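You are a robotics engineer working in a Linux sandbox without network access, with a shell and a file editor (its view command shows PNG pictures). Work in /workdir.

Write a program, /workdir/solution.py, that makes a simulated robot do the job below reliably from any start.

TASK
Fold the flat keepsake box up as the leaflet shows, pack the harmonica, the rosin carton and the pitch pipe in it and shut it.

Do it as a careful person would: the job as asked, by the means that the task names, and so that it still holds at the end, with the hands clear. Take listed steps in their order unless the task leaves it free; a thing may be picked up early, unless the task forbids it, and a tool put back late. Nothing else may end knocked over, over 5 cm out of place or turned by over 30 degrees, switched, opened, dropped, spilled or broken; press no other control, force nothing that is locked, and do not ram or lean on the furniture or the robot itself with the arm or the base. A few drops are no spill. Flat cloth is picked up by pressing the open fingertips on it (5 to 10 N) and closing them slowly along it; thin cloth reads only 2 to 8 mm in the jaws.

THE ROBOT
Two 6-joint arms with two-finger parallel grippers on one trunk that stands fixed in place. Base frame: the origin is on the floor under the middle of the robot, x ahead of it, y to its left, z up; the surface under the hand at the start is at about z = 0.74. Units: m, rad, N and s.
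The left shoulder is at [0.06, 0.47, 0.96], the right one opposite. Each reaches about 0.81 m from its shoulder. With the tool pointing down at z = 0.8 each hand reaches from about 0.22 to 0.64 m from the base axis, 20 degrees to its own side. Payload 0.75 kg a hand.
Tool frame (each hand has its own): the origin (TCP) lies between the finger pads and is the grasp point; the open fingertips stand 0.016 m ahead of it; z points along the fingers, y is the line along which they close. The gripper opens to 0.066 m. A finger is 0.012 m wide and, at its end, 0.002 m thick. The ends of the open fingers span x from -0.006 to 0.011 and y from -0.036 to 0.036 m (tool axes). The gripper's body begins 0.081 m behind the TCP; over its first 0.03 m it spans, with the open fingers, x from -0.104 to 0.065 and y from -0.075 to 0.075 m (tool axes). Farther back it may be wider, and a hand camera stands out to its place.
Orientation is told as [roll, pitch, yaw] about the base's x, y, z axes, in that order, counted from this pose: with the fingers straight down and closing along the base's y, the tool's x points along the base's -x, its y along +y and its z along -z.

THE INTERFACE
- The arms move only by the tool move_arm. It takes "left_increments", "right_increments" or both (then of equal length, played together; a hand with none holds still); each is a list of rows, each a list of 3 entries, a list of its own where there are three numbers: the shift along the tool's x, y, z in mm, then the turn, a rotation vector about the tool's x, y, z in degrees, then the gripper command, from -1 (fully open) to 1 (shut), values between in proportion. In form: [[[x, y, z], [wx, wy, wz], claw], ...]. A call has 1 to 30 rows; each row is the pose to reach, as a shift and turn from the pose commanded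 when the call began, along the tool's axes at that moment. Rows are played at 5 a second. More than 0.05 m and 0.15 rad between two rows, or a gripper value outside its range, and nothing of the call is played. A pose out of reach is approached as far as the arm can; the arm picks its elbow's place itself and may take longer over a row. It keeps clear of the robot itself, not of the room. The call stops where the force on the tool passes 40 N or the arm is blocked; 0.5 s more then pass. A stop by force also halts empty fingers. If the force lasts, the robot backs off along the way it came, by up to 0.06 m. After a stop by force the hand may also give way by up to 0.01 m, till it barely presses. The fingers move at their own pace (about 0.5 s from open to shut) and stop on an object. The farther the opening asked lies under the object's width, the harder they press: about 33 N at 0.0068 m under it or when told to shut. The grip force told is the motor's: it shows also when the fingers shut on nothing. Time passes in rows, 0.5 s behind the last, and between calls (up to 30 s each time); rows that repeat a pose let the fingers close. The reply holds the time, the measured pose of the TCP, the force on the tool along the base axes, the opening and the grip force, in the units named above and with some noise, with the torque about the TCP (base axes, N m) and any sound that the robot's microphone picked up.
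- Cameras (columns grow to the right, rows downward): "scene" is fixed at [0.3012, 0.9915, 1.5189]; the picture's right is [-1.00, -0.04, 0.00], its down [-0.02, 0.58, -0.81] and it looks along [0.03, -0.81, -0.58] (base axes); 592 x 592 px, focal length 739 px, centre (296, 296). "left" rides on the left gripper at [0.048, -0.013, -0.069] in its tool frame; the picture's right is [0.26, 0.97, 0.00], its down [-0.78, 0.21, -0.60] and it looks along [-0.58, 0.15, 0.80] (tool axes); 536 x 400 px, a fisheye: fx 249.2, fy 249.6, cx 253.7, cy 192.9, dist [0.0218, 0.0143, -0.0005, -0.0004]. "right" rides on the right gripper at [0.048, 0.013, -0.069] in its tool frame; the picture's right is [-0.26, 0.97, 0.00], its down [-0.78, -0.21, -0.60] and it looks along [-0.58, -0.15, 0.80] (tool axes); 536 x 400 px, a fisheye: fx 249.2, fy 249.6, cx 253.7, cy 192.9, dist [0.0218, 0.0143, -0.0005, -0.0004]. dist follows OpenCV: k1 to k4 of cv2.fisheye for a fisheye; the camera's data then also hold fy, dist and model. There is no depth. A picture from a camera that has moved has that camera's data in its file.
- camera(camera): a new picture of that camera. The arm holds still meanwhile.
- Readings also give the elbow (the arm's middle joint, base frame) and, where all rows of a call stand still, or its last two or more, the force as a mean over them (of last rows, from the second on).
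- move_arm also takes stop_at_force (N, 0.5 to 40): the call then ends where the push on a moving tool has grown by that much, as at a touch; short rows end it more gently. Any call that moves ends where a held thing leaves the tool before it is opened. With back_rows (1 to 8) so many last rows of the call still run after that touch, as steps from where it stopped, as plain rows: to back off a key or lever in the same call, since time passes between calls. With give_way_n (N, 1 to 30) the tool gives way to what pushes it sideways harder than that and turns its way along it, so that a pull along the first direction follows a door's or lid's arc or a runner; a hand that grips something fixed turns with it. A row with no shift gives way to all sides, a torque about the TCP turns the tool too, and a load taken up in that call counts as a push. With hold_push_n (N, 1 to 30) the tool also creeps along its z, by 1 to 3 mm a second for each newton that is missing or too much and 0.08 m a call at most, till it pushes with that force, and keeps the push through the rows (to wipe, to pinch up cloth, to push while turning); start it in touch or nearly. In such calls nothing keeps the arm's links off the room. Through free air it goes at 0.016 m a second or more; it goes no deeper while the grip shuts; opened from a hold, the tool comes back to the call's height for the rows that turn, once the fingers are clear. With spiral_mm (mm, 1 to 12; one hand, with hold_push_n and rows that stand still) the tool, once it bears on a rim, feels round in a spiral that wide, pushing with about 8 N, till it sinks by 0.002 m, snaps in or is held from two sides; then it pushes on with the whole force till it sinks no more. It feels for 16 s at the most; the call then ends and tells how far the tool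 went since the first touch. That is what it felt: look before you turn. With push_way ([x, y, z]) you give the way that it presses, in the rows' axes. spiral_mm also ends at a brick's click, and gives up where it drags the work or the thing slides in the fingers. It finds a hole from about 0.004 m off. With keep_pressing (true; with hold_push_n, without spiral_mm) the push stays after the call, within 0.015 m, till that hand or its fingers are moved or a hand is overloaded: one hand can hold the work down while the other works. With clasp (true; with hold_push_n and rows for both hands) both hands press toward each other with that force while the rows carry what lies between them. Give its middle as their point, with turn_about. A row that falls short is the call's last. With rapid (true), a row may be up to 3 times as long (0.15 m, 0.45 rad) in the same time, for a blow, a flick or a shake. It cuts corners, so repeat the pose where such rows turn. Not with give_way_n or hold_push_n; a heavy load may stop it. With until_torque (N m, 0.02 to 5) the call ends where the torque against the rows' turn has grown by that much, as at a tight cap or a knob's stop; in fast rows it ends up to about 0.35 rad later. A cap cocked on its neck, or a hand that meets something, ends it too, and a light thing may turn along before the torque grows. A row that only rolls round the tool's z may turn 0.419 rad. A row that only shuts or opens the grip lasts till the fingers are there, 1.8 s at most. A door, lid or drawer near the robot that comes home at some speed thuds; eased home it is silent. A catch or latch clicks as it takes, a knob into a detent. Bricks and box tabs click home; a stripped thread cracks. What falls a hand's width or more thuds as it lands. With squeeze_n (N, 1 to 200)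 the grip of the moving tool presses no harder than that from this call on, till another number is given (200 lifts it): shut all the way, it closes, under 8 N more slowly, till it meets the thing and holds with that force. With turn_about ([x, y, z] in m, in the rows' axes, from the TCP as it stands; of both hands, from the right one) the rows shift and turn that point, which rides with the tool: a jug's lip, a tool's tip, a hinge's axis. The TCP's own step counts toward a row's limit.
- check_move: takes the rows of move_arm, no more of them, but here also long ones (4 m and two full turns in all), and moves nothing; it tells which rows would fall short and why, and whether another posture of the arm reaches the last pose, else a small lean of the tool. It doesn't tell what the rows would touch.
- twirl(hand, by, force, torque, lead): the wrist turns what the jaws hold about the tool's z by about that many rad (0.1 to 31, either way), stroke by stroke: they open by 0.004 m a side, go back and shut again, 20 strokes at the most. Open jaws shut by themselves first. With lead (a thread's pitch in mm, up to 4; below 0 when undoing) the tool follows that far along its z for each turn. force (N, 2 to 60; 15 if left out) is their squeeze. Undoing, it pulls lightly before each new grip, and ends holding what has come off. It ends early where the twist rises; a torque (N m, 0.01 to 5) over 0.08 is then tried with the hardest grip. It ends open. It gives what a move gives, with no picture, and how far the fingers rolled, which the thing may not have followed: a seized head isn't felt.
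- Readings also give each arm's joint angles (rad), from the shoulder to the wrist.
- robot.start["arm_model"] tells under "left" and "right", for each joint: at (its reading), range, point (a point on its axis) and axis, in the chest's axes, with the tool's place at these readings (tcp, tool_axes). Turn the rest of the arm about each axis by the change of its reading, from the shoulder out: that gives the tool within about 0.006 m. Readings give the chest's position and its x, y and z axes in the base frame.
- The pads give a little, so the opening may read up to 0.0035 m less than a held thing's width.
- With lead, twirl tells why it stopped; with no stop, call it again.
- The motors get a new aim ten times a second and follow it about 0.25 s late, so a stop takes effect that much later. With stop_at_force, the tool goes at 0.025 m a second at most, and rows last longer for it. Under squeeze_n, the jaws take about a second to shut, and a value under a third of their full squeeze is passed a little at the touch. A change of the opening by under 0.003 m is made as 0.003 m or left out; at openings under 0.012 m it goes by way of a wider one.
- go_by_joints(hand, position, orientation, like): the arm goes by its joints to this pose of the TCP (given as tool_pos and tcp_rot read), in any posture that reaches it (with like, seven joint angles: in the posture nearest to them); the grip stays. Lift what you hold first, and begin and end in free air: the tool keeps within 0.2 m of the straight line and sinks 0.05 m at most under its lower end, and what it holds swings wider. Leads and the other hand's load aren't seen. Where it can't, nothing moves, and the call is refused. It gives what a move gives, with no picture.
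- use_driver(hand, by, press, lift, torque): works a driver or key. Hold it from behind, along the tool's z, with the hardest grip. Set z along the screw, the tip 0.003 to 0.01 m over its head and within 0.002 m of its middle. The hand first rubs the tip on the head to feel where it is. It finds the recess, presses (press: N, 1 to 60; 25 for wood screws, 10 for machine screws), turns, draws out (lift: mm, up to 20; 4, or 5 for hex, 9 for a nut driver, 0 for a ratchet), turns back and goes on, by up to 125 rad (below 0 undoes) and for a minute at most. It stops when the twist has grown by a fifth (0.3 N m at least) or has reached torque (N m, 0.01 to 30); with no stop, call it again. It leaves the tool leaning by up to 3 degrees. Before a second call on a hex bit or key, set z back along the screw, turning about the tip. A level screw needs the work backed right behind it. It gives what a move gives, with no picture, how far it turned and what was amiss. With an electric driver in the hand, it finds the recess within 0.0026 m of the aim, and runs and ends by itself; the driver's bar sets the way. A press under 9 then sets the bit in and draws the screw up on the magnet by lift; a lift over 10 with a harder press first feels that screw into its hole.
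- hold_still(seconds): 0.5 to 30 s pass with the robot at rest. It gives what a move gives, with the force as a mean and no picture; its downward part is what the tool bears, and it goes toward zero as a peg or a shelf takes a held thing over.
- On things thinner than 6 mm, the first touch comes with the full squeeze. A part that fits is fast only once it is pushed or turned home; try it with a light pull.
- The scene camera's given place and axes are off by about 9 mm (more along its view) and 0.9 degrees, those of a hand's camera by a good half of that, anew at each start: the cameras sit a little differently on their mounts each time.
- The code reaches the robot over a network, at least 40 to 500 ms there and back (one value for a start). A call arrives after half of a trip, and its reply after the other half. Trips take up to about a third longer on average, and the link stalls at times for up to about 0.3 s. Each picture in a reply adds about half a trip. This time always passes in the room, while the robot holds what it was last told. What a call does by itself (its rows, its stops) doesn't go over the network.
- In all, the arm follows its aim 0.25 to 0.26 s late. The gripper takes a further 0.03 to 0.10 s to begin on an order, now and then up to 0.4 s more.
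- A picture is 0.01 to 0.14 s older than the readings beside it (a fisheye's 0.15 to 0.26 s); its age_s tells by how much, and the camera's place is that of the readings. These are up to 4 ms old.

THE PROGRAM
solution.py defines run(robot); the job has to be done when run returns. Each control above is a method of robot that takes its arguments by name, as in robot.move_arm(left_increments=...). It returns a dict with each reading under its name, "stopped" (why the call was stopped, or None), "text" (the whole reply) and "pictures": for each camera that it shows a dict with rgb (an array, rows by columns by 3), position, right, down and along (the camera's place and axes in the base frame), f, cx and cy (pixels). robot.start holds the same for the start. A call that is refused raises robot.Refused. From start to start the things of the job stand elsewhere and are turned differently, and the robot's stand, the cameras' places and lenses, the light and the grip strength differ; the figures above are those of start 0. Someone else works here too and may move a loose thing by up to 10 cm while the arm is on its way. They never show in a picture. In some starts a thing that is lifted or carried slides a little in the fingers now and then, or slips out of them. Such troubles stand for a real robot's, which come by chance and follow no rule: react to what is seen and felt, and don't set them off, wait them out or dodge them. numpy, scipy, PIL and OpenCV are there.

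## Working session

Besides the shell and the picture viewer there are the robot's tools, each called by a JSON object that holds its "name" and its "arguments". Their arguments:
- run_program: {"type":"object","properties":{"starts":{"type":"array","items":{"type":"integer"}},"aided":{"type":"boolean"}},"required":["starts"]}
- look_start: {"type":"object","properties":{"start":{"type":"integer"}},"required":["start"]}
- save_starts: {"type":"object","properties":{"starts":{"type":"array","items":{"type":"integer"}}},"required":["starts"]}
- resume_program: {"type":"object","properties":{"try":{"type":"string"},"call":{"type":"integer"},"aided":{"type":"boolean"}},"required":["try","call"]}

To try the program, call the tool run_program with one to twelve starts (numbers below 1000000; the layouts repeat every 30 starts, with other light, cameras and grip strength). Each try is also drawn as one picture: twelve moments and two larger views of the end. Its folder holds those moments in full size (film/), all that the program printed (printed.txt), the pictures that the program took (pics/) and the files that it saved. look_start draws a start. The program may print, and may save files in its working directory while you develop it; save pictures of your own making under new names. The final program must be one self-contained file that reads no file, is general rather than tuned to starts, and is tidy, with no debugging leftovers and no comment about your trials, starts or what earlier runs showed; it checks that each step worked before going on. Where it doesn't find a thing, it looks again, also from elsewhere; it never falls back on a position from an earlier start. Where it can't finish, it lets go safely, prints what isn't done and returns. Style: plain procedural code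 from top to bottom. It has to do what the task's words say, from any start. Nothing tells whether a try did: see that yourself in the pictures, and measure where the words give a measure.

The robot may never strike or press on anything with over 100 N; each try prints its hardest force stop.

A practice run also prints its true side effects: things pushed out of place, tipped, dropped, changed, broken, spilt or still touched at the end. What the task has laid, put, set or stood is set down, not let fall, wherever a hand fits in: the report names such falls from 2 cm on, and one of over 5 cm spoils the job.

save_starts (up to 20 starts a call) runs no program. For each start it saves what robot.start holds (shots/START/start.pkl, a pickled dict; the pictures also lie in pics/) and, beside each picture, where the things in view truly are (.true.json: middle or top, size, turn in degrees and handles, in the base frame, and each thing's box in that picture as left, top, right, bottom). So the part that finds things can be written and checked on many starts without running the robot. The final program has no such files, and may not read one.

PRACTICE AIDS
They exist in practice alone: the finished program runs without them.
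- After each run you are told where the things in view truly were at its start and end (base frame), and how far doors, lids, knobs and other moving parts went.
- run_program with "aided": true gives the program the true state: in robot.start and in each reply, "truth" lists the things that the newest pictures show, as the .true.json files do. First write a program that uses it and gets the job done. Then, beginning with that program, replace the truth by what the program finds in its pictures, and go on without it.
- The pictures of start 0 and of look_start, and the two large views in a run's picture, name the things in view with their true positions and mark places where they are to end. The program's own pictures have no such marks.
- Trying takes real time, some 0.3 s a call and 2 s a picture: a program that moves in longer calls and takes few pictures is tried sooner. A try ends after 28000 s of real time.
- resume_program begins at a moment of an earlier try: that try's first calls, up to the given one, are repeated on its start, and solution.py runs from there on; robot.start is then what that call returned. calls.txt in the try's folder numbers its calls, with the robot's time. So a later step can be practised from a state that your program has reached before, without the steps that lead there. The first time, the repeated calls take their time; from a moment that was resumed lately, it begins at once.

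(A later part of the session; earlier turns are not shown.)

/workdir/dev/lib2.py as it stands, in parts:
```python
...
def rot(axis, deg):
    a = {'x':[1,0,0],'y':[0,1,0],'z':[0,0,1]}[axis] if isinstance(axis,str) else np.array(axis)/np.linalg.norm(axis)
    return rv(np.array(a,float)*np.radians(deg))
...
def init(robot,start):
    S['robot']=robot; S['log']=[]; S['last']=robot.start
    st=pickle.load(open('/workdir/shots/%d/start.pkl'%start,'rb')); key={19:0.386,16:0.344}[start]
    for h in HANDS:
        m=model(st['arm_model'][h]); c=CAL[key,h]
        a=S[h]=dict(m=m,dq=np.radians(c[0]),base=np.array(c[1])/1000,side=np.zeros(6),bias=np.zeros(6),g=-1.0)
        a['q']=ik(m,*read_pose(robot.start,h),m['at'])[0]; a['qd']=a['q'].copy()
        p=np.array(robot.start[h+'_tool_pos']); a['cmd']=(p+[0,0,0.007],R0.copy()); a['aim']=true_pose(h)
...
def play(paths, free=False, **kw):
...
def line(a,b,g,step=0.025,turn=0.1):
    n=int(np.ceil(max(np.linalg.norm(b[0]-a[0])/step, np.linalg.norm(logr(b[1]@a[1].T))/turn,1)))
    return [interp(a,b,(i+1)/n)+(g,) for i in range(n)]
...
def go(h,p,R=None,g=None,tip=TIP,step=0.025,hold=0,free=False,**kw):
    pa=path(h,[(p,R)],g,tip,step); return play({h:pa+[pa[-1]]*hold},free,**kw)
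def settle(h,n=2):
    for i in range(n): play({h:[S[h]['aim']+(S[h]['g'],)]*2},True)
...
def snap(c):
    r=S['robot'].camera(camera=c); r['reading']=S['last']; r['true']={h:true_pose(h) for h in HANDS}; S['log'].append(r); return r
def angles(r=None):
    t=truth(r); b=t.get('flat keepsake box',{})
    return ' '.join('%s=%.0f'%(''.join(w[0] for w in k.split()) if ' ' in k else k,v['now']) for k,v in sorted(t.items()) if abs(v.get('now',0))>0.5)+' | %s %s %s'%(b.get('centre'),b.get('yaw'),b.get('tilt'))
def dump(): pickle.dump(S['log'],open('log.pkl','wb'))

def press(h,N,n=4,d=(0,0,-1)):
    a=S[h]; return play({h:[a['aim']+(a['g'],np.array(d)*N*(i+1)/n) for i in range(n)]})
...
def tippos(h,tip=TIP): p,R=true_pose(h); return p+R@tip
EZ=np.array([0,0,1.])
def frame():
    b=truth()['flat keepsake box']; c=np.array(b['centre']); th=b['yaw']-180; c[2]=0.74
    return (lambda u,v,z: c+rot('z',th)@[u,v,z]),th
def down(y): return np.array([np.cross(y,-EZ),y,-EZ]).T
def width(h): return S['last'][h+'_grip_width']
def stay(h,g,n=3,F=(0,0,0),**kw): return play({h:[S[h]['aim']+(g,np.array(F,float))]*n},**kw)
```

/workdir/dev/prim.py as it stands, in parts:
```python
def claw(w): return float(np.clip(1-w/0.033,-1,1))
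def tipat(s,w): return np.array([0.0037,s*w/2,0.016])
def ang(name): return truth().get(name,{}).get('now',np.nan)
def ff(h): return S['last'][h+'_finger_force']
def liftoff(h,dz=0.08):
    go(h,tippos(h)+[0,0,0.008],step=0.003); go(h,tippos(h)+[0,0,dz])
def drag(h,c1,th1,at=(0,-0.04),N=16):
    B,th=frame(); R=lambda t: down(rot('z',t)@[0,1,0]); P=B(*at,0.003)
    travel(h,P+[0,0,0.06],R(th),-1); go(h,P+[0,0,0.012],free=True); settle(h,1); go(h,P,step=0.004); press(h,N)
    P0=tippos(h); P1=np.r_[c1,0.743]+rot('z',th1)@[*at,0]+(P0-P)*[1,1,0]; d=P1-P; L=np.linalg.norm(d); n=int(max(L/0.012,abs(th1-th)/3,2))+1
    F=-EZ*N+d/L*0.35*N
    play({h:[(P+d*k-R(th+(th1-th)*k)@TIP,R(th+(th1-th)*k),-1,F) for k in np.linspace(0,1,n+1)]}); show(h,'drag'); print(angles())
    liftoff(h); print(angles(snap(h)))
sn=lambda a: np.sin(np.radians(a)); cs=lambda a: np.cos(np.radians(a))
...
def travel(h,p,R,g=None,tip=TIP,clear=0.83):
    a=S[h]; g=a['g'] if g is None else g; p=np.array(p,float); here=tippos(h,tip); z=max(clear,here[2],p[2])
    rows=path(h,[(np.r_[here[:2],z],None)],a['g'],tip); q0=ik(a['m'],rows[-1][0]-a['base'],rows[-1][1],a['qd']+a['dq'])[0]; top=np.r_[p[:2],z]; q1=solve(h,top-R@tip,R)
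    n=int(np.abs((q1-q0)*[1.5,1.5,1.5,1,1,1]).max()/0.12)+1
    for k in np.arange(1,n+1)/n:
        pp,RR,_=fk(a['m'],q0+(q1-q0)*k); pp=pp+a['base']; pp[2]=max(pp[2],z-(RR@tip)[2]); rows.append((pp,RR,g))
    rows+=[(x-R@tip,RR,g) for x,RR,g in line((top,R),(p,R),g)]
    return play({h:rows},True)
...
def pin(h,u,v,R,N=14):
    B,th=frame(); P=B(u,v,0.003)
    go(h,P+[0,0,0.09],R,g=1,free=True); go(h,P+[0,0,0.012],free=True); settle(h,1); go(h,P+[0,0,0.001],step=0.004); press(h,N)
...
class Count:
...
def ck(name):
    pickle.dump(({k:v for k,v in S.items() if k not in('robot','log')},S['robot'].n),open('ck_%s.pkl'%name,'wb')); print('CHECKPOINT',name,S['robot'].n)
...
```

```bash
cd /workdir; cat dev/prim.py; cat dev/e14.py; cat dev/e13.py
```

```text
def claw(w): return float(np.clip(1-w/0.033,-1,1))
def tipat(s,w): return np.array([0.0037,s*w/2,0.016])
def ang(name): return truth().get(name,{}).get('now',np.nan)
def ff(h): return S['last'][h+'_finger_force']
def liftoff(h,dz=0.08):
    go(h,tippos(h)+[0,0,0.008],step=0.003); go(h,tippos(h)+[0,0,dz])
def drag(h,c1,th1,at=(0,-0.04),N=16):
    B,th=frame(); R=lambda t: down(rot('z',t)@[0,1,0]); P=B(*at,0.003)
    travel(h,P+[0,0,0.06],R(th),-1); go(h,P+[0,0,0.012],free=True); settle(h,1); go(h,P,step=0.004); press(h,N)
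    P0=tippos(h); P1=np.r_[c1,0.743]+rot('z',th1)@[*at,0]+(P0-P)*[1,1,0]; d=P1-P; L=np.linalg.norm(d); n=int(max(L/0.012,abs(th1-th)/3,2))+1
    F=-EZ*N+d/L*0.35*N
    play({h:[(P+d*k-R(th+(th1-th)*k)@TIP,R(th+(th1-th)*k),-1,F) for k in np.linspace(0,1,n+1)]}); show(h,'drag'); print(angles())
    liftoff(h); print(angles(snap(h)))
sn=lambda a: np.sin(np.radians(a)); cs=lambda a: np.cos(np.radians(a))
def solve(h,p,R):
    a=S[h]; m=a['m']; d=p-R[:,2]*0.2-m['pt'][0]
    for q6 in (0,2,-2):
        q,ok=ik(m,p-a['base'],R,[np.arctan2(d[1],d[0])*m['ax'][0][2]+m['at'][0]-np.arctan2(*(m['tcp']-m['pt'][0])[1::-1])*m['ax'][0][2],0.5,1.3,0,1.3,q6])
        q[5]=(q[5]+np.pi)%(2*np.pi)-np.pi; q,ok=ik(m,p-a['base'],R,q)
        if ok and q[4]>0.1 and abs(q[3])<2: return q
    raise Exception('no solution %s %s %s'%(h,p*1000,q))
def travel(h,p,R,g=None,tip=TIP,clear=0.83):
    a=S[h]; g=a['g'] if g is None else g; p=np.array(p,float); here=tippos(h,tip); z=max(clear,here[2],p[2])
    rows=path(h,[(np.r_[here[:2],z],None)],a['g'],tip); q0=ik(a['m'],rows[-1][0]-a['base'],rows[-1][1],a['qd']+a['dq'])[0]; top=np.r_[p[:2],z]; q1=solve(h,top-R@tip,R)
    n=int(np.abs((q1-q0)*[1.5,1.5,1.5,1,1,1]).max()/0.12)+1
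    for k in np.arange(1,n+1)/n:
        pp,RR,_=fk(a['m'],q0+(q1-q0)*k); pp=pp+a['base']; pp[2]=max(pp[2],z-(RR@tip)[2]); rows.append((pp,RR,g))
    rows+=[(x-R@tip,RR,g) for x,RR,g in line((top,R),(p,R),g)]
    return play({h:rows},True)
def pump(h,hinge,nrm,s,W,amax,name,tmax=50,strokes=6,rest=0.0):
    for k in range(strokes):
        B,th=frame(); P=B(*hinge,0.003); n=rot('z',th)@[*nrm,0]
        RR=lambda t: rot(np.cross(n,EZ),t)@down(s*n)
        row=lambda t,w,N,g=None,A=0,D=0: (Q-n*D+EZ*0.002*sn(max(t,0))-RR(t)@tipat(-s,w),RR(t),claw(w) if g is None else g,-EZ*N-n*A)
        rel=lambda: (tippos(h,tipat(-s,width(h)))-frame()[0](*hinge,0.003))@n*1000
        d=min(W-0.005,0.066-W*cs(rest)-0.003*sn(rest)-0.006); Q=P-n*d; w=0.066; out=tipat(s,w); inn=tipat(-s,w); N=27; t=0; msg=name
        if k==0: travel(h,Q+[0,0,0.06],RR(0),-1,inn)
        if rest<8:
            E=Q+n*w; E[2]=0.74; t=-6
            go(h,E+[0,0,0.012],RR(t),g=-1,tip=out,free=True); settle(h,1)
            go(h,E,tip=out,step=0.004); press(h,14); z0=E[2]=tippos(h,out)[2]; t=-2.2
            play({h:[(E-RR(x)@out,RR(x),-1,-EZ*N) for x in (-5,-4,-3)]})
            for i in range(10):
                play({h:[(E-RR(t)@out,RR(t),-1,-EZ*N)]*2}); e=(tippos(h,out)[2]-z0)*1000
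                if 0.3<e<0.9: break
                t+=0.4 if e<=0.3 else (0.5-e)/1.15
            Q=S[h]['aim'][0]+S[h]['aim'][1]@inn; Q[2]=tippos(h,inn)[2]
        else:
            go(h,Q+[0,0,0.005],RR(0),g=-1,tip=inn,step=0.008,free=True); go(h,Q,tip=inn); press(h,14); Q[2]=tippos(h,inn)[2]
        wc=d+W*cs(rest)+0.003*sn(rest); lost=False
        if rest<35:
            for i in range(6):
                w1=width(h); x=max(wc,w1-0.005) if i==0 else w1; play({h:[row(t,x,N,claw(wc-0.012),5*(i>0))]*3},squeeze_n=12)
                if i and width(h)>w1-0.0005: break
            wc=width(h)+0.0005; d=wc-W*cs(rest)-0.003*sn(rest); msg+=' d %.1f in %.1f z%.0f'%(d*1000,rel(),S['last'][h+'_ft_force'][2])
        h0=W*sn(rest); top=rest
        for part in np.array_split(np.linspace(t+1,tmax,26 if rest<8 else 16),3):
            rows=[]
            for tt in part:
                b=np.degrees(np.arcsin(min(0.98,(h0+d*sn(tt))/W))); b=min(b,amax-tt); w=min(0.066,d*cs(tt)+W*cs(b)+0.003*sn(b)); grip=rest<35
                D=0.00025*min(tt-t,28)*(rest<8)
                rows.append(row(tt,w,N-7*tt/50,claw(w-0.010*cs(b)**2),5*grip,D))
            r=play({h:rows},squeeze_n=12 if rest<8 else 15); msg+=' %.0f/%.0f f%.0f'%(ang(name),tt+b,ff(h))
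            if rest<35 and ff(h)<3: lost=True; break
            top=tt+b; Q[2]=tippos(h,tipat(-s,width(h)))[2]-0.002*sn(tt); msg+=' z%.0f'%r[h+'_ft_force'][2]
        Q=Q-n*D; msg+=' in %.1f F%s'%(rel(),np.round(r[h+'_ft_force']))
        if b>62 and top<amax:
            top=min(amax,tt+90) if d<0.035 else amax; end=(d*sn(180-top)+0.003)/sn(180-top+tt)
            r=play({h:[row(tt,x,17) for x in np.linspace(w,end,2+int((w-end)/0.004))]},squeeze_n=25); w=end
            msg+=' top %.0f/%.0f w %.1f/%.1f f %.0f in %.1f F%s'%(ang(name),top,width(h)*1000,w*1000,ff(h),rel(),np.round(r[h+'_ft_force']))
        w=width(h); m=2+int((0.066-w)/0.006)
        play({h:[row(tt,x,14) for x in np.linspace(min(w+0.004,0.066),0.066,m)]+[row(x,0.066,10) for x in np.linspace(tt-4,0,10)]})
        go(h,tippos(h,inn)+[0,0,0.006],tip=inn,step=0.003)
        rest=max(rest,0.58*(top-14.5),0.66*(top-20))
        print(msg,'rest %.0f/%.0f'%(ang(name),rest),'LOST' if lost else '')
        if top>=amax-0.1: break
    liftoff(h); print('end',angles(snap(h))); return True

def pin(h,u,v,R,N=14):
    B,th=frame(); P=B(u,v,0.003)
    go(h,P+[0,0,0.09],R,g=1,free=True); go(h,P+[0,0,0.012],free=True); settle(h,1); go(h,P+[0,0,0.001],step=0.004); press(h,N)
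def feasible(h,rows):
    a=S[h]; q=a['qd']
    for r in rows:
        q,ok=ik(a['m'],r[0],r[1],q)
        if not ok: return False
    return True
def ear(h,su,sv,bmax=157):
    B,th=frame(); name=('left' if su>0 else 'right')+(' front' if sv>0 else ' back')+' ear'; b0=ang(name); sa=np.radians(ang(name.split()[0]+' side'))
    H=B(su*(0.0915+0.04*np.cos(sa)),sv*0.0932,0.034); U=rot('z',th)@[su,0,0]; V=rot('z',th)@[0,sv,0]
    def pose(b,s,dz=0):
        d=V*np.cos(np.radians(b))-U*np.sin(np.radians(b)); return H+d*0.040+EZ*dz,down(s*np.cross(EZ,d))
    bs=np.linspace(b0,bmax,int((bmax-b0)/7)+2)
    for s in (1,-1):
        if feasible(h,path(h,[pose(b0,s,0.05)]+[pose(b,s) for b in bs])): break
    go(h,*pose(b0,s,0.05),g=claw(0.04),free=True); settle(h,1); go(h,*pose(b0,s),step=0.012); stay(h,1,3,squeeze_n=20); print(name,s,'w',width(h),angles())
    for part in np.array_split(bs,2):
        play({h:path(h,[pose(b,s) for b in part])}); show(h); print(angles())
    play({h:path(h,[pose(b,s) for b in np.linspace(bmax,92,9)])}); stay(h,claw(0.024),2); go(h,*pose(92,s,0.05)); print('end',angles(snap(h)))
class Count:
    def __init__(s,robot,n=0): s.r=robot; s.n=n; s.start=robot.start
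    def __getattr__(s,k):
        f=getattr(s.r,k)
        def g(**kw): s.n+=1; return f(**kw)
        return g
def ck(name):
    pickle.dump(({k:v for k,v in S.items() if k not in('robot','log')},S['robot'].n),open('ck_%s.pkl'%name,'wb')); print('CHECKPOINT',name,S['robot'].n)
def resume(robot,run,name):
    st,n=pickle.load(open('/workdir/runs/%s/ck_%s.pkl'%(run,name),'rb')); S.update(st); S['robot']=Count(robot,n); S['log']=[]
def run(robot):
    init(Count(robot),19); h='right'
    drag(h,(0.425,-0.225),0)
    pump(h,(0.0915,-0.02),(1,0),-1,0.0515,160,'left side'); ck('far')
    pump(h,(-0.0915,-0.02),(-1,0),1,0.0515,160,'right side'); ck('sides')
    dump()
def run(robot):
    init(Count(robot),19); h='right'
    drag(h,(0.40,-0.215),0)
    pump(h,(0.0915,-0.02),(1,0),-1,0.0515,160,'left side'); ck('far')
    pump(h,(-0.0915,-0.02),(-1,0),1,0.0515,160,'right side'); ck('sides')
    dump()
    pin('left',0,0.195,lean(100,40,0)); show('left')
    ear(h,1,-1); ear(h,-1,-1); ck('backears'); dump()
    ear(h,-1,1); ear(h,1,1); ck('ears'); dump()
```

View /workdir/start0/pics/000_scene.png

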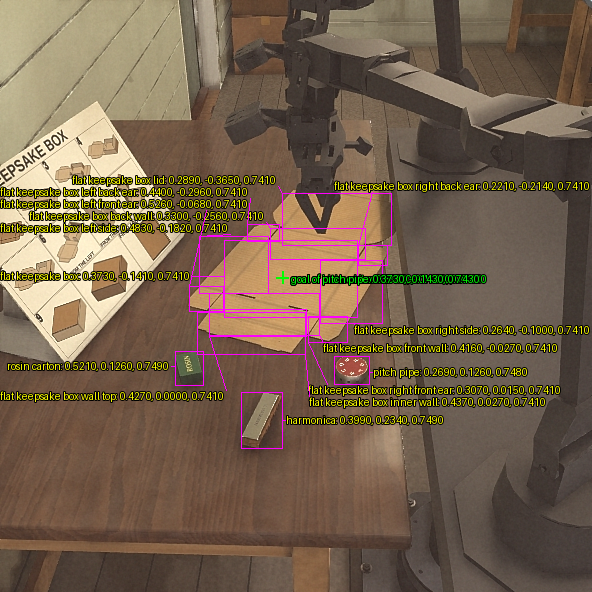

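```bash
cd /workdir; python3 - <<'E'
import json,glob
t=json.load(open(sorted(glob.glob('shots/9/pics/*scene*.true.json'))[0]))
for x in (t if isinstance(t,list) else t.get('things',t)):
    if 'flat keepsake box ' not in x['name']: print(x)
E
cat dev/plot.py | head -30; cat dev/dry.py
```

```text
{'name': 'flat keepsake box', 'centre': [0.266, -0.166, 0.741], 'size': [0.183, 0.193, 0.003], 'yaw': -176.0, 'tilt': 0, 'foot_top_z': [0.74, 0.743], 'box': [289, 277, 407, 350]}
{'name': 'harmonica', 'centre': [0.488, 0.268, 0.749], 'size': [0.1, 0.027, 0.018], 'yaw': -59.0, 'tilt': 0, 'foot_top_z': [0.74, 0.758], 'box': [47, 349, 98, 399]}
{'name': 'rosin carton', 'centre': [0.448, 0.147, 0.749], 'size': [0.052, 0.034, 0.018], 'yaw': 127.0, 'tilt': 0, 'foot_top_z': [0.74, 0.758], 'box': [138, 334, 169, 365]}
{'name': 'pitch pipe', 'centre': [0.295, 0.222, 0.748], 'size': [0.054, 0.054, 0.017], 'yaw': 163.0, 'tilt': 0, 'foot_top_z': [0.74, 0.757], 'box': [151, 409, 190, 443]}
{'name': 'box leaflet', 'centre': [0.609, -0.117, 0.873], 'size': [0.42, 0.193, 0.265], 'yaw': -89.0, 'tilt': 0, 'foot_top_z': [0.74, 1.005], 'box': [98, 97, 323, 322]}
import numpy as np, cv2
COL=[(200,0,0),(0,0,220),(0,150,0),(0,140,200),(150,0,150)]
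def panel(series,title='',w=320,h=220):
    im=np.full((h,w,3),255,np.uint8); X=np.concatenate([s[0] for s in series]); Y=np.concatenate([s[1] for s in series])
    x0,x1,y0,y1=X.min(),X.max()+1e-9,Y.min(),Y.max()+1e-9
    f=lambda x,y:(int(35+(x-x0)/(x1-x0)*(w-45)),int(h-20-(y-y0)/(y1-y0)*(h-35)))
    def ticks(a,b):
        s=10**np.floor(np.log10((b-a)/4)); s*=[m for m in(1,2,5,10) if (b-a)/(s*m)<8][0]; return np.arange(np.ceil(a/s),np.floor(b/s)+1)*s
    for x in ticks(x0,x1): cv2.line(im,f(x,y0),f(x,y1),(220,220,220)); cv2.putText(im,'%g'%round(x,6),(f(x,y0)[0]-8,h-5),0,0.35,0)
    for y in ticks(y0,y1): cv2.line(im,f(x0,y),f(x1,y),(220,220,220)); cv2.putText(im,'%g'%round(y,6),(2,f(x0,y)[1]+3),0,0.35,0)
    for c,(x,y) in zip(COL,series):
        p=np.array([f(a,b) for a,b in zip(x,y)]); cv2.polylines(im,[p],False,c,1,cv2.LINE_AA); cv2.circle(im,tuple(map(int,p[0])),3,c)
    cv2.putText(im,title,(40,11),0,0.4,0); return im
def save(grid): cv2.imwrite('/workdir/v/a.png',np.vstack([np.hstack(r) for r in grid]))
import sys,pickle,json,runpy,os,copy
import numpy as np
from scipy.spatial.transform import Rotation as Rot
sys.path.insert(0,'/workdir/dev'); import lib2 as L
n=int(sys.argv[1]); st=pickle.load(open(f'/workdir/shots/{n}/start.pkl','rb'))
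st['truth']=list({t['name']:t for c in ('scene','left','right') for t in json.load(open(f'/workdir/shots/{n}/pics/000_{c}.true.json'))['things']}.values())
class Robot:
    class Refused(Exception): pass
    start=st
    def __init__(s):
        s.r=dict(st); s.cmd={h:(np.array(st[h+'_tool_pos'])+[0,0,0.007],L.R0) for h in L.HANDS}; s.m={h:L.model(st['arm_model'][h]) for h in L.HANDS}; s.q={h:s.m[h]['at'] for h in L.HANDS}; s.n=0
    def move_arm(s,**k):
        s.r=dict(s.r); s.n+=1
        for h in L.HANDS:
            rows=k.get(h+'_increments')
            if not rows: continue
            p0,R0=s.cmd[h]; prev=s.cmd[h]; assert len(rows)<=30
            for d,w,g in rows:
                cur=(p0+R0@np.array(d)/1000,R0@L.rv(np.radians(w)))
                assert np.linalg.norm(cur[0]-prev[0])<0.05 and np.linalg.norm(L.logr(cur[1]@prev[1].T))<0.15 and -1<=g<=1,('row too long',h,cur[0]-prev[0])
                prev=cur; qc=L.ik(s.m[h],*cur,s.q[h])[0]; qc=qc-L.SAG*L.fk(s.m[h],qc)[2][2]; s.q[h]=np.clip(s.q[h],qc-L.DEAD,qc+L.DEAD)
            s.cmd[h]=cur; p,R,_=L.fk(s.m[h],s.q[h]); s.r[h+'_tool_pos']=list(p); s.r[h+'_tcp_rot']=list(Rot.from_matrix(R@L.R0).as_euler('xyz')); s.r[h+'_joint angles']=list(np.insert(s.q[h],2,0)); s.r[h+"_grip_width"]=(1-g)*0.033; s.r[h+"_finger_force"]=10
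        return s.r
    def camera(s,camera): return dict(s.r)
    def hold_still(s,seconds): return dict(s.r)
for t in st["truth"]:
    if t["name"]=="flat keepsake box" and len(sys.argv)>2: t["centre"]=[float(sys.argv[2]),float(sys.argv[3]),0.741]; t["yaw"]=180+float(sys.argv[4])
os.makedirs('/tmp/dry',exist_ok=True); os.chdir('/tmp/dry')
import io,contextlib
r=Robot()
with contextlib.redirect_stdout(io.StringIO()): runpy.run_path('/workdir/solution.py')['run'](r)
print('dry ok',r.n,'moves')
```

```bash
cd /workdir; cat > dev/layouts.py <<'E'
import json,numpy as np,cv2
S=1000
im=np.full((1250,800,3),255,np.uint8)
f=lambda x,y:(int((0.9-x)*0+ (x-0.1)*S),int((0.55-y)*S))
def rectp(c,s,yaw):
    a=np.radians(yaw);R=np.array([[np.cos(a),-np.sin(a)],[np.sin(a),np.cos(a)]])
    return np.array([np.array(c[:2])+R@[i*s[0]/2,j*s[1]/2] for i,j in((1,1),(1,-1),(-1,-1),(-1,1))])
for x in np.arange(0.1,0.9,0.1): cv2.line(im,f(x,.55),f(x,-.7),(220,220,220)); cv2.putText(im,'%.1f'%x,f(x,.53),0,0.4,0)
for y in np.arange(-.7,.55,0.1): cv2.line(im,f(.1,y),f(.9,y),(220,220,220)); cv2.putText(im,'%.1f'%y,f(.1,y),0,0.4,0)
for n in range(30):
    T={t['name']:t for c in('scene','left','right') for t in json.load(open(f'shots/{n}/pics/000_{c}.true.json'))['things']}
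    for k,col in(('harmonica',(200,0,0)),('rosin carton',(0,160,0)),('pitch pipe',(0,0,220)),('box leaflet',(0,0,0))):
        if k not in T: print(n,'no',k); continue
        t=T[k]; P=rectp(t['centre'],t['size'],t['yaw'])
        if k=='box leaflet':
            i=np.argsort(P[:,0])[:2]; cv2.line(im,f(*P[i[0]]),f(*P[i[1]]),col,1,cv2.LINE_AA); cv2.putText(im,str(n),f(*P[i[np.argmin(P[i,1])]]),0,0.35,col)
            b=T['flat keepsake box']; print(n,'box',b['centre'][:2],(b['yaw']%360)-180,'tent',np.round(P[i],2).tolist(),[x for x in T if 'keepsake' not in x and x not in('harmonica','rosin carton','pitch pipe','box leaflet')])
        else: cv2.polylines(im,[np.array([f(*p) for p in P])],True,col,1,cv2.LINE_AA)
    cv2.circle(im,f(*T['flat keepsake box']['centre'][:2]),3,(0,140,200),-1)
for y in(.47,-.47): cv2.circle(im,f(.06,y),590,(200,0,200),1)
cv2.imwrite('v/a.png',cv2.resize(im,None,fx=0.75,fy=0.75,interpolation=cv2.INTER_AREA))
E
python3 dev/layouts.py
```

```text
0 no box leaflet
1 box [0.367, -0.103] 15.0 tent [[0.54, -0.21], [0.59, 0.21]] []
2 no box leaflet
3 no box leaflet
4 no box leaflet
5 box [0.328, -0.158] 5.0 tent [[0.58, -0.38], [0.58, 0.04]] []
6 no box leaflet
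7 no box leaflet
8 no box leaflet
9 box [0.266, -0.166] 4.0 tent [[0.51, 0.09], [0.52, -0.33]] []
10 no box leaflet
11 no box leaflet
12 no box leaflet
13 no box leaflet
14 no box leaflet
15 no box leaflet
16 no box leaflet
17 no box leaflet
18 no box leaflet
19 no box leaflet
20 box [0.345, -0.132] 2.0 tent [[0.52, 0.16], [0.57, -0.25]] []
21 no box leaflet
22 no box leaflet
23 no box leaflet
24 no box leaflet
25 no box leaflet
26 box [0.302, -0.053] -10.0 tent [[0.54, 0.25], [0.57, -0.17]] []
27 no box leaflet
28 no box leaflet
29 no box leaflet
```

View /workdir/v/a.png

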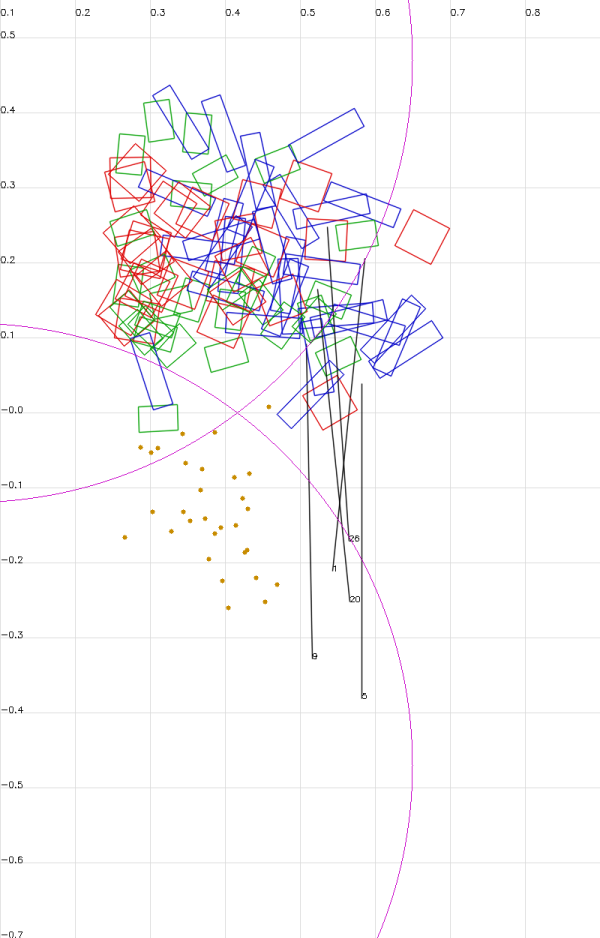

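```bash
cd /workdir; python3 - <<'E'
s=open('dev/prim.py').read()
i=s.index('def pump('); j=s.index('def pin(')
new='''def stroke(h,hinge,nrm,s,W,rest,amax,name,tmax=50,first=False,dmax=0.046):
    B,th=frame(); P=B(*hinge,0.003); n=rot('z',th)@[*nrm,0]
    RR=lambda t: rot(np.cross(n,EZ),t)@down(s*n)
    row=lambda t,w,N,g=None,A=0,D=0: (Q-n*D+EZ*0.002*sn(max(t,0))-RR(t)@tipat(-s,w),RR(t),claw(w) if g is None else g,-EZ*N-n*A)
    st=lambda: ' [a%.0f in%.0f c%.0f w%.0f f%.0f z%.0f]'%(ang(name),(tippos(h,tipat(-s,width(h)))-frame()[0](*hinge,0.003))@n*1000,(frame()[0](*hinge,0.003)-P)@n*1000,width(h)*1000,ff(h),S['last'][h+'_ft_force'][2])
    d=min(dmax,W-0.005,0.066-W*cs(rest)-0.003*sn(rest)-0.006); Q=P-n*d; w=0.066; out=tipat(s,w); inn=tipat(-s,w); N=27; t=0; D=0; msg='%s rest %.0f d %.0f'%(name,rest,d*1000)
    if first: travel(h,Q+[0,0,0.06],RR(0),-1,inn)
    if rest<8:
        E=Q+n*w; E[2]=0.74; t=-6
        go(h,E+[0,0,0.012],RR(t),g=-1,tip=out,free=True); settle(h,1)
        go(h,E,tip=out,step=0.004); press(h,14); z0=E[2]=tippos(h,out)[2]; t=-2.2
        play({h:[(E-RR(x)@out,RR(x),-1,-EZ*N) for x in (-5,-4,-3)]})
        for i in range(10):
            play({h:[(E-RR(t)@out,RR(t),-1,-EZ*N)]*2}); e=(tippos(h,out)[2]-z0)*1000
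            if 0.3<e<0.9: break
            t+=0.4 if e<=0.3 else (0.5-e)/1.15
        Q=S[h]['aim'][0]+S[h]['aim'][1]@inn; Q[2]=tippos(h,inn)[2]; msg+=st(); wc=d+W
        for i in range(6):
            w1=width(h); x=max(wc,w1-0.005) if i==0 else w1; play({h:[row(t,x,N,claw(wc-0.012),5*(i>0))]*3},squeeze_n=12)
            if i and width(h)>w1-0.0005: break
        d=width(h)+0.0005-W; msg+=st(); t0=t
        for part in np.array_split(np.linspace(t+1,tmax,26),3):
            rows=[]
            for t in part:
                b=np.degrees(np.arcsin(min(0.98,(W*sn(rest)+d*sn(t))/W))); w=min(0.066,d*cs(t)+W*cs(b)+0.003*sn(b)); D=0.00025*min(t-t0,28)
                rows.append(row(t,w,N-7*t/50,claw(w-0.010),5,D))
            play({h:rows},squeeze_n=12); msg+=st()
            if ff(h)<3: break
            Q[2]=tippos(h,tipat(-s,width(h)))[2]-0.002*sn(t)
    else:
        go(h,Q+[0,0,0.008],RR(0),g=-1,tip=inn,step=0.008,free=True); go(h,Q,tip=inn,step=0.004); press(h,14); Q[2]=tippos(h,inn)[2]; msg+=st()
        low=lambda t: d*cs(t)+0.003+W*cs(min(86,amax-t)); moved=0.006
        for i in range(40):
            w=width(h); aim=max(w-0.008,low(t)); done=w<low(t)+0.002 or (moved<0.0007 and w<0.0655)
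            if done and t>=tmax: break
            if done or t>0: t=min(tmax,t+5); aim=max(w-0.008,low(t))
            play({h:[row(t,max(aim,w-moved),N-5*t/50,claw(aim))]*2},squeeze_n=12+4*(t>=tmax)); moved=max(w-width(h),0)
            Q[2]=tippos(h,tipat(-s,width(h)))[2]-0.002*sn(t)
            if done or t%20==0: msg+=' t%d'%t+st()
        w=width(h)
        if d>0.03:
            end=(d*sn(180-amax)+0.003)/sn(180-amax+t)
            play({h:[row(t,x,17) for x in np.linspace(w,end,2+int(abs(w-end)/0.003))]},squeeze_n=25); msg+=' end %.0f'%(end*1000)+st()
    Q=tippos(h,tipat(-s,width(h)))-EZ*0.002*sn(t); w=width(h); m=2+int((0.066-w)/0.006)
    play({h:[row(t,x,12) for x in np.linspace(min(w+0.004,0.066),0.066,m)]}); msg+=' open'+st()
    play({h:[row(x,0.066,10) for x in np.linspace(t-4,0,10)]}); msg+=' up'+st()
    go(h,tippos(h,inn)+[0,0,0.008],tip=inn,step=0.003); print(msg,st())
def pump(h,hinge,nrm,s,W,goal,name,**kw):
    amax=goal/0.66+20
    for k in range(9):
        rest=ang(name)
        if rest>goal-3: break
        stroke(h,hinge,nrm,s,W,rest,amax,name,first=k==0,**kw); snap(h)
        if rest>70: amax+=(goal-ang(name))/0.66
    liftoff(h); print('end',angles(snap(h)))

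'''
open('dev/prim.py','w').write(s[:i]+new+s[j:])
E
cat > dev/e14.py <<'E'
def run(robot):
    init(Count(robot),19); h='right'
    drag(h,(0.36,-0.18),0)
    pump(h,(0.0915,-0.02),(1,0),-1,0.0515,90,'left side'); ck('far')
    drag(h,(0.40,-0.225),0,at=(-0.02,0))
    pump(h,(-0.0915,-0.02),(-1,0),1,0.0515,90,'right side'); ck('sides')
    dump()
E
cat dev/lib2.py dev/prim.py dev/e14.py > solution.py; python3 dev/dry.py 19 0.40 -0.2 0
```

```text
dry ok 436 moves
```

{"name": "run_program", "arguments": {"starts": [19], "aided": true}}

```text
start 19: the program crashed; ended at 211 s after 147 calls; force stops 1, the hardest at 40 N; side effects: flat box is still touched; flat box left side is still touched; picture: runs/033_start19/film.png
truly, at the start (base frame, m): flat keepsake box middle [0.386, -0.026, 0.741], turned 179.0 degrees; harmonica middle [0.341, 0.387, 0.749], turned -59.0 degrees; flat keepsake box inside top [0.386, -0.027, 0.743], turned 179.0 degrees; rosin carton middle [0.276, 0.246, 0.749], turned -162.0 degrees; pitch pipe middle [0.443, 0.278, 0.748], turned 76.0 degrees; flat keepsake box right side middle [0.269, -0.023, 0.741], turned to 0.0 degrees (shut 90.0, open 0.0); flat keepsake box right front ear middle [0.272, 0.1, 0.741], turned to -0.0 degrees (shut 90.0, open 0.0); flat keepsake box front wall middle [0.389, 0.097, 0.741], turned to -0.0 degrees (shut 90.0, open 0.0); flat keepsake box wall top middle [0.39, 0.125, 0.741], turned to -0.0 degrees (shut 90.0, open 0.0); flat keepsake box inner wall middle [0.39, 0.154, 0.741], turned to 0.0 degrees (shut 90.0, open 0.0); flat keepsake box right back ear middle [0.266, -0.144, 0.741], turned to 0.0 degrees (shut 90.0, open 0.0); flat keepsake box back wall middle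 [0.383, -0.148, 0.741], turned to -0.0 degrees (shut 90.0, open 0.0); flat keepsake box left side middle [0.503, -0.029, 0.741], turned to 0.0 degrees (shut 90.0, open 0.0); flat keepsake box left front ear middle [0.506, 0.094, 0.741], turned to -0.0 degrees (shut 90.0, open 0.0); flat keepsake box left back ear middle [0.5, -0.15, 0.741], turned to 0.0 degrees (shut 90.0, open 0.0); flat keepsake box right lid wing middle [0.272, -0.265, 0.741], turned to 0.0 degrees (shut 90.0, open 0.0)
truly, at the end (base frame, m): flat keepsake box middle [0.281, -0.173, 0.741], turned 173.0 degrees; harmonica middle [0.341, 0.387, 0.749], turned -59.0 degrees; flat keepsake box inside top [0.281, -0.175, 0.743], turned 173.0 degrees; rosin carton middle [0.276, 0.246, 0.749], turned -162.0 degrees; pitch pipe middle [0.443, 0.278, 0.748], turned 76.0 degrees; flat keepsake box left side middle [0.355, -0.182, 0.76], turned to 133.3 degrees (shut 90.0, open 0.0); flat keepsake box left back ear middle [0.341, -0.303, 0.76], turned to -1.3 degrees (shut 90.0, open 0.0); flat keepsake box back wall middle [0.267, -0.295, 0.741], turned to 0.0 degrees (shut 90.0, open 0.0); flat keepsake box left front ear middle [0.37, -0.061, 0.761], turned to -1.3 degrees (shut 90.0, open 0.0); flat keepsake box front wall middle [0.296, -0.052, 0.742], turned to 0.0 degrees (shut 90.0, open 0.0); flat keepsake box right side middle [0.165, -0.159, 0.742], turned to 0.0 degrees (shut 90.0, open 0.0); flat keepsake box wall top middle [0.299, -0.023, 0.742], turned to 0.0 degrees (shut 90.0, open 0.0); flat keepsake box inner wall middle [0.303, 0.005, 0.742], turned to -0.0 degrees (shut 90.0, open 0.0); flat keepsake box right front ear middle [0.18, -0.038, 0.742], turned to 0.1 degrees (shut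 90.0, open 0.0); flat keepsake box lid middle [0.253, -0.411, 0.741], turned to -0.0 degrees (shut 90.0, open 0.0); flat keepsake box left lid wing middle [0.359, -0.427, 0.742], turned to 0.0 degrees (shut 90.0, open 0.0)
truly, parts that move: flat keepsake box right side turns from 90 (shut) to 0 (open) degrees: 0 at the start, 0 to 0 on the way, 0 at the end; flat keepsake box right front ear turns from 90 (shut) to 0 (open) degrees: -0 at the start, -0 to 0.1 on the way, 0.1 at the end; flat keepsake box front wall turns from 90 (shut) to 0 (open) degrees: -0 at the start, -0 to 0.7 on the way, 0 at the end; flat keepsake box wall top turns from 90 (shut) to 0 (open) degrees: -0 at the start, -0 to -0 on the way, 0 at the end; flat keepsake box inner wall turns from 90 (shut) to 0 (open) degrees: 0 at the start, 0 to 0 on the way, -0 at the end; flat keepsake box right back ear turns from 90 (shut) to 0 (open) degrees: 0 at the start, 0 to 0 on the way, 0 at the end; flat keepsake box back wall turns from 90 (shut) to 0 (open) degrees: -0 at the start, -0 to -0 on the way, 0 at the end; flat keepsake box left side turns from 90 (shut) to 0 (open) degrees: 0 at the start, 0 to 134.6 on the way, 133.3 at the end
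12] up [a69 in-8 c-5 w66 f0 z2]  [a69 in-7 c-5 w66 f0 z-8]
left side rest 69 d 39 [a69 in-38 c0 w66 f0 z4] t0 [a69 in-36 c0 w60 f0 z18] t0 [a69 in-37 c0 w53 f0 z18] t0 [a76 in-37 c0 w46 f0 z18] t5 [a81 in-37 c-1 w46 f0 z16] t10 [a85 in-37 c-2 w46 f0 z16] t15 [a90 in-37 c-2 w46 f0 z17] t20 [a98 in-37 c-2 w41 f0 z20] t25 [a103 in-37 c-2 w41 f0 z20] t30 [a106 in-37 c-2 w42 f0 z19] t35 [a113 in-37 c-2 w38 f0 z18] t40 [a118 in-37 c-2 w36 f0 z18] t45 [a123 in-37 c-2 w33 f0 z21] t50 [a128 in-36 c-2 w31 f0 z18] end 19 [a135 in-31 c-3 w20 f2 z9] open [a76 in-31 c-6 w64 f0 z11] up [a60 in-18 c-12 w66 f0 z3]  [a60 in-15 c-12 w66 f0 z-7]
left side rest 60 d 32 [a60 in-32 c0 w66 f0 z4] t0 [a60 in-31 c0 w60 f0 z20] t0 [a63 in-32 c0 w51 f0 z23] t0 [a71 in-32 c0 w45 f0 z19] t0 [a78 in-32 c0 w38 f0 z20] t5 [a84 in-33 c0 w38 f0 z17] t10 [a88 in-32 c-1 w37 f0 z19] t15 [a93 in-32 c-1 w37 f0 z20] t20 [a97 in-32 c-1 w37 f0 z20] t25 [a105 in-32 c-1 w34 f0 z20] t30 [a108 in-32 c-1 w35 f0 z19] t35 [a115 in-32 c-1 w31 f0 z17] t40 [a119 in-32 c-1 w31 f0 z20] t45 [a124 in-32 c-1 w28 f0 z20] t50 [a129 in-32 c-1 w26 f0 z20] end 16 [a132 in-25 c-2 w17 f2 z8] open [a77 in-26 c-5 w64 f0 z11] up [a77 in-16 c-8 w66 f0 z4]  [a77 in-16 c-8 w66 f0 z-8]
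Traceback (most recent call last):
  File "solution.py", line 245, in run
    pump(h,(0.0915,-0.02),(1,0),-1,0.0515,90,'left side'); ck('far')
    ~~~~^^^^^^^^^^^^^^^^^^^^^^^^^^^^^^^^^^^^^^^^^^^^^^^^^
  File "solution.py", line 207, in pump
    stroke(h,hinge,nrm,s,W,rest,amax,name,first=k==0,**kw); snap(h)
    ~~~~~~^^^^^^^^^^^^^^^^^^^^^^^^^^^^^^^^^^^^^^^^^^^^^^^^
  File "solution.py", line 197, in stroke
    play({h:[row(t,x,17) for x in np.linspace(w,end,2+int(abs(w-end)/0.003))]},squeeze_n=25); msg+=' end %.0f'%(end*1000)+st()
    ~~~~^^^^^^^^^^^^^^^^^^^^^^^^^^^^^^^^^^^^^^^^^^^^^^^^^^^^^^^^^^^^^^^^^^^^^^^^^^^^^^^^^^^^
  File "solution.py", line 78, in play
    if 'out of reach' in r['text']: raise Exception([l for l in r['text'].split('\n') if 'out of reach' in l])
                                    ^^^^^^^^^^^^^^^^^^^^^^^^^^^^^^^^^^^^^^^^^^^^^^^^^^^^^^^^^^^^^^^^^^^^^^^^^^
Exception: ["right hand out of reach, approached as far as the arm can: row 1 (row 1: the arm would meet the robot's body; short by 0.006 m and 0.052 rad)"]
```

```bash
cd /workdir; head -c 5000 runs/033_start19/printed.txt
```

```text
drag r err [-5.3 -1.4 -1.2] [-0.4  0.   0.7] F [5.9, 10.4, 9.9] w 0.066
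 | [0.355, -0.172, 0.741] 180.0 0
 | [0.355, -0.173, 0.742] 180.0 0
left side rest 0 d 9 [a0 in-10 c0 w66 f0 z26] [a0 in-7 c-4 w58 f10 z22] [a17 in-7 c-11 w56 f10 z22] [a7 in-6 c-13 w45 f0 z22] open [a7 in-6 c-16 w65 f0 z10] up [a7 in-2 c-16 w66 f0 z6]  [a7 in-2 c-16 w66 f0 z-8]
left side rest 7 d 9 [a7 in-9 c0 w66 f0 z24] [a7 in-10 c-1 w59 f9 z19] [a26 in-8 c-9 w56 f9 z22] [a45 in-7 c-12 w54 f10 z25] [a57 in0 c-15 w47 f6 z13] open [a25 in0 c-17 w64 f0 z13] up [a20 in5 c-18 w66 f0 z6]  [a20 in4 c-17 w66 f0 z-8]
STOPPED stopped in row 1 (right hand): the force on the tool passed its limit at 40 N (the readings are from after the stop); the commanded pose is now the measured one
left side rest 20 d 11 [a20 in-11 c-1 w66 f0 z7] t0 [a20 in-11 c0 w58 f0 z20] t0 [a21 in-12 c-1 w57 f10 z16] t0 [a21 in-12 c-1 w57 f10 z19] t5 [a27 in-12 c-1 w56 f10 z20] t10 [a32 in-11 c-2 w56 f10 z17] t15 [a39 in-11 c-2 w55 f10 z20] t20 [a45 in-11 c-2 w54 f9 z19] t40 [a60 in-0 c-10 w44 f9 z16] t45 [a65 in-1 c-10 w44 f10 z15] t50 [a72 in0 c-10 w41 f14 z22] open [a63 in-1 c-14 w47 f3 z-0] up [a31 in8 c-18 w66 f0 z5]  [a31 in8 c-18 w66 f0 z-8]
left side rest 31 d 14 [a31 in-15 c0 w66 f0 z6] t0 [a31 in-15 c1 w58 f0 z16] t0 [a40 in-15 c1 w52 f6 z19] t0 [a50 in-15 c1 w44 f3 z17] t0 [a58 in-15 c1 w38 f2 z17] t0 [a66 in-15 c1 w32 f4 z21] t0 [a74 in-15 c1 w25 f3 z18] t0 [a78 in-15 c1 w22 f3 z20] t5 [a83 in-16 c1 w21 f0 z16] t10 [a88 in-14 c0 w20 f0 z16] t15 [a93 in-15 c0 w20 f0 z19] t20 [a98 in-15 c0 w20 f0 z20] t25 [a103 in-15 c0 w20 f0 z20] t30 [a106 in-15 c0 w20 f0 z18] t35 [a114 in-15 c0 w17 f0 z18] t40 [a118 in-15 c0 w16 f0 z19] t45 [a122 in-15 c0 w16 f0 z18] t50 [a126 in-15 c0 w16 f0 z19] open [a69 in-15 c-3 w64 f0 z12] up [a69 in-8 c-5 w66 f0 z2]  [a69 in-7 c-5 w66 f0 z-8]
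left side rest 69 d 39 [a69 in-38 c0 w66 f0 z4] t0 [a69 in-36 c0 w60 f0 z18] t0 [a69 in-37 c0 w53 f0 z18] t0 [a76 in-37 c0 w46 f0 z18] t5 [a81 in-37 c-1 w46 f0 z16] t10 [a85 in-37 c-2 w46 f0 z16] t15 [a90 in-37 c-2 w46 f0 z17] t20 [a98 in-37 c-2 w41 f0 z20] t25 [a103 in-37 c-2 w41 f0 z20] t30 [a106 in-37 c-2 w42 f0 z19] t35 [a113 in-37 c-2 w38 f0 z18] t40 [a118 in-37 c-2 w36 f0 z18] t45 [a123 in-37 c-2 w33 f0 z21] t50 [a128 in-36 c-2 w31 f0 z18] end 19 [a135 in-31 c-3 w20 f2 z9] open [a76 in-31 c-6 w64 f0 z11] up [a60 in-18 c-12 w66 f0 z3]  [a60 in-15 c-12 w66 f0 z-7]
left side rest 60 d 32 [a60 in-32 c0 w66 f0 z4] t0 [a60 in-31 c0 w60 f0 z20] t0 [a63 in-32 c0 w51 f0 z23] t0 [a71 in-32 c0 w45 f0 z19] t0 [a78 in-32 c0 w38 f0 z20] t5 [a84 in-33 c0 w38 f0 z17] t10 [a88 in-32 c-1 w37 f0 z19] t15 [a93 in-32 c-1 w37 f0 z20] t20 [a97 in-32 c-1 w37 f0 z20] t25 [a105 in-32 c-1 w34 f0 z20] t30 [a108 in-32 c-1 w35 f0 z19] t35 [a115 in-32 c-1 w31 f0 z17] t40 [a119 in-32 c-1 w31 f0 z20] t45 [a124 in-32 c-1 w28 f0 z20] t50 [a129 in-32 c-1 w26 f0 z20] end 16 [a132 in-25 c-2 w17 f2 z8] open [a77 in-26 c-5 w64 f0 z11] up [a77 in-16 c-8 w66 f0 z4]  [a77 in-16 c-8 w66 f0 z-8]
Traceback (most recent call last):
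  File "solution.py", line 245, in run
    pump(h,(0.0915,-0.02),(1,0),-1,0.0515,90,'left side'); ck('far')
    ~~~~^^^^^^^^^^^^^^^^^^^^^^^^^^^^^^^^^^^^^^^^^^^^^^^^^
  File "solution.py", line 207, in pump
    stroke(h,hinge,nrm,s,W,rest,amax,name,first=k==0,**kw); snap(h)
    ~~~~~~^^^^^^^^^^^^^^^^^^^^^^^^^^^^^^^^^^^^^^^^^^^^^^^^
  File "solution.py", line 197, in stroke
    play({h:[row(t,x,17) for x in np.linspace(w,end,2+int(abs(w-end)/0.003))]},squeeze_n=25); msg+=' end %.0f'%(end*1000)+st()
    ~~~~^^^^^^^^^^^^^^^^^^^^^^^^^^^^^^^^^^^^^^^^^^^^^^^^^^^^^^^^^^^^^^^^^^^^^^^^^^^^^^^^^^^^
  File "solution.py", line 78, in play
    if 'out of reach' in r['text']: raise Exception([l for l in r['text'].split('\n') if 'out of reach' in l])
                                    ^^^^^^^^^^^^^^^^^^^^^^^^^^^^^^^^^^^^^^^^^^^^^^^^^^^^^^^^^^^^^^^^^^^^^^^^^^
Exception: ["right hand out of reach, approached as far as the arm can: row 1 (row 1: the arm would meet the robot's body; short by 0.006 m and 0.052 rad)"]
```

View /workdir/runs/033_start19/film.png

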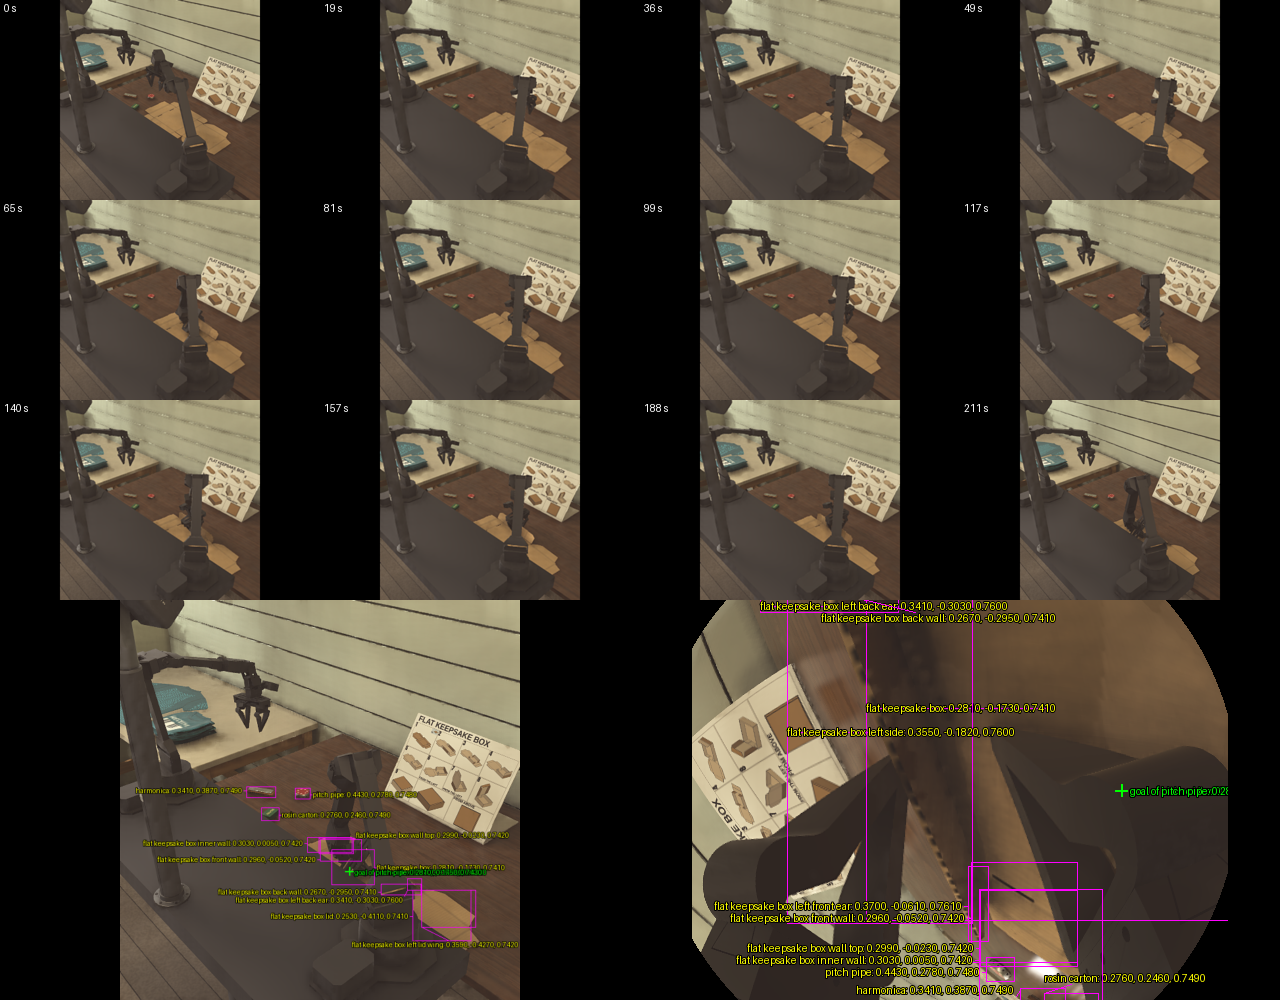

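```bash
cd /workdir; python3 - <<'E'
s=open('dev/prim.py').read()
s=s.replace("N=27; t=0; D=0;","N=27 if rest<8 else 30; t=0; D=0; Q0=Q.copy();")
s=s.replace("if first: travel(h,Q+[0,0,0.06],RR(0),-1,inn)","travel(h,Q+[0,0,0.06],RR(0),-1,inn,0.80)")
s=s.replace("low=lambda t: d*cs(t)+0.003+W*cs(min(86,amax-t))","low=lambda t: d*cs(t)+0.003+W*cs(min(86+6*(t>=tmax),amax-t))")
s=s.replace("if done or t%20==0: msg+=","if t==tmax or t==25: msg+=")
s=s.replace("play({h:[row(t,x,17) for x in","play({h:[row(t,x,27) for x in")
i=s.index("    Q=tippos(h,tipat(-s,width(h)))-EZ*0.002*sn(t); w="); j=s.index("def pump(")
s=s[:i]+'''    Q=tippos(h,tipat(-s,width(h)))-EZ*0.002*sn(t); w=width(h); m=2+int((0.066-w)/0.006); back=(Q0-Q)@n; D=0
    play({h:[row(t,x,16) for x in np.linspace(min(w+0.004,0.066),0.066,m)]+[row(t,0.066,16,A=-5,D=-x) for x in np.arange(0.003,back,0.003)]}); stay(h,-1,1); msg+=' open'+st()
    go(h,tippos(h,inn)+[0,0,0.008],tip=inn,step=0.003); go(h,tippos(h,inn)+[0,0,0.055],tip=inn); print(msg,st())
'''+s[j:]
s=s.replace("    liftoff(h); print('end',angles(snap(h)))\n\ndef pin","    print('end',angles())\n\ndef pin")
open('dev/prim.py','w').write(s)
E
cat dev/lib2.py dev/prim.py dev/e14.py > solution.py; python3 dev/dry.py 19 0.40 -0.2 0
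```

```text
dry ok 466 moves
```

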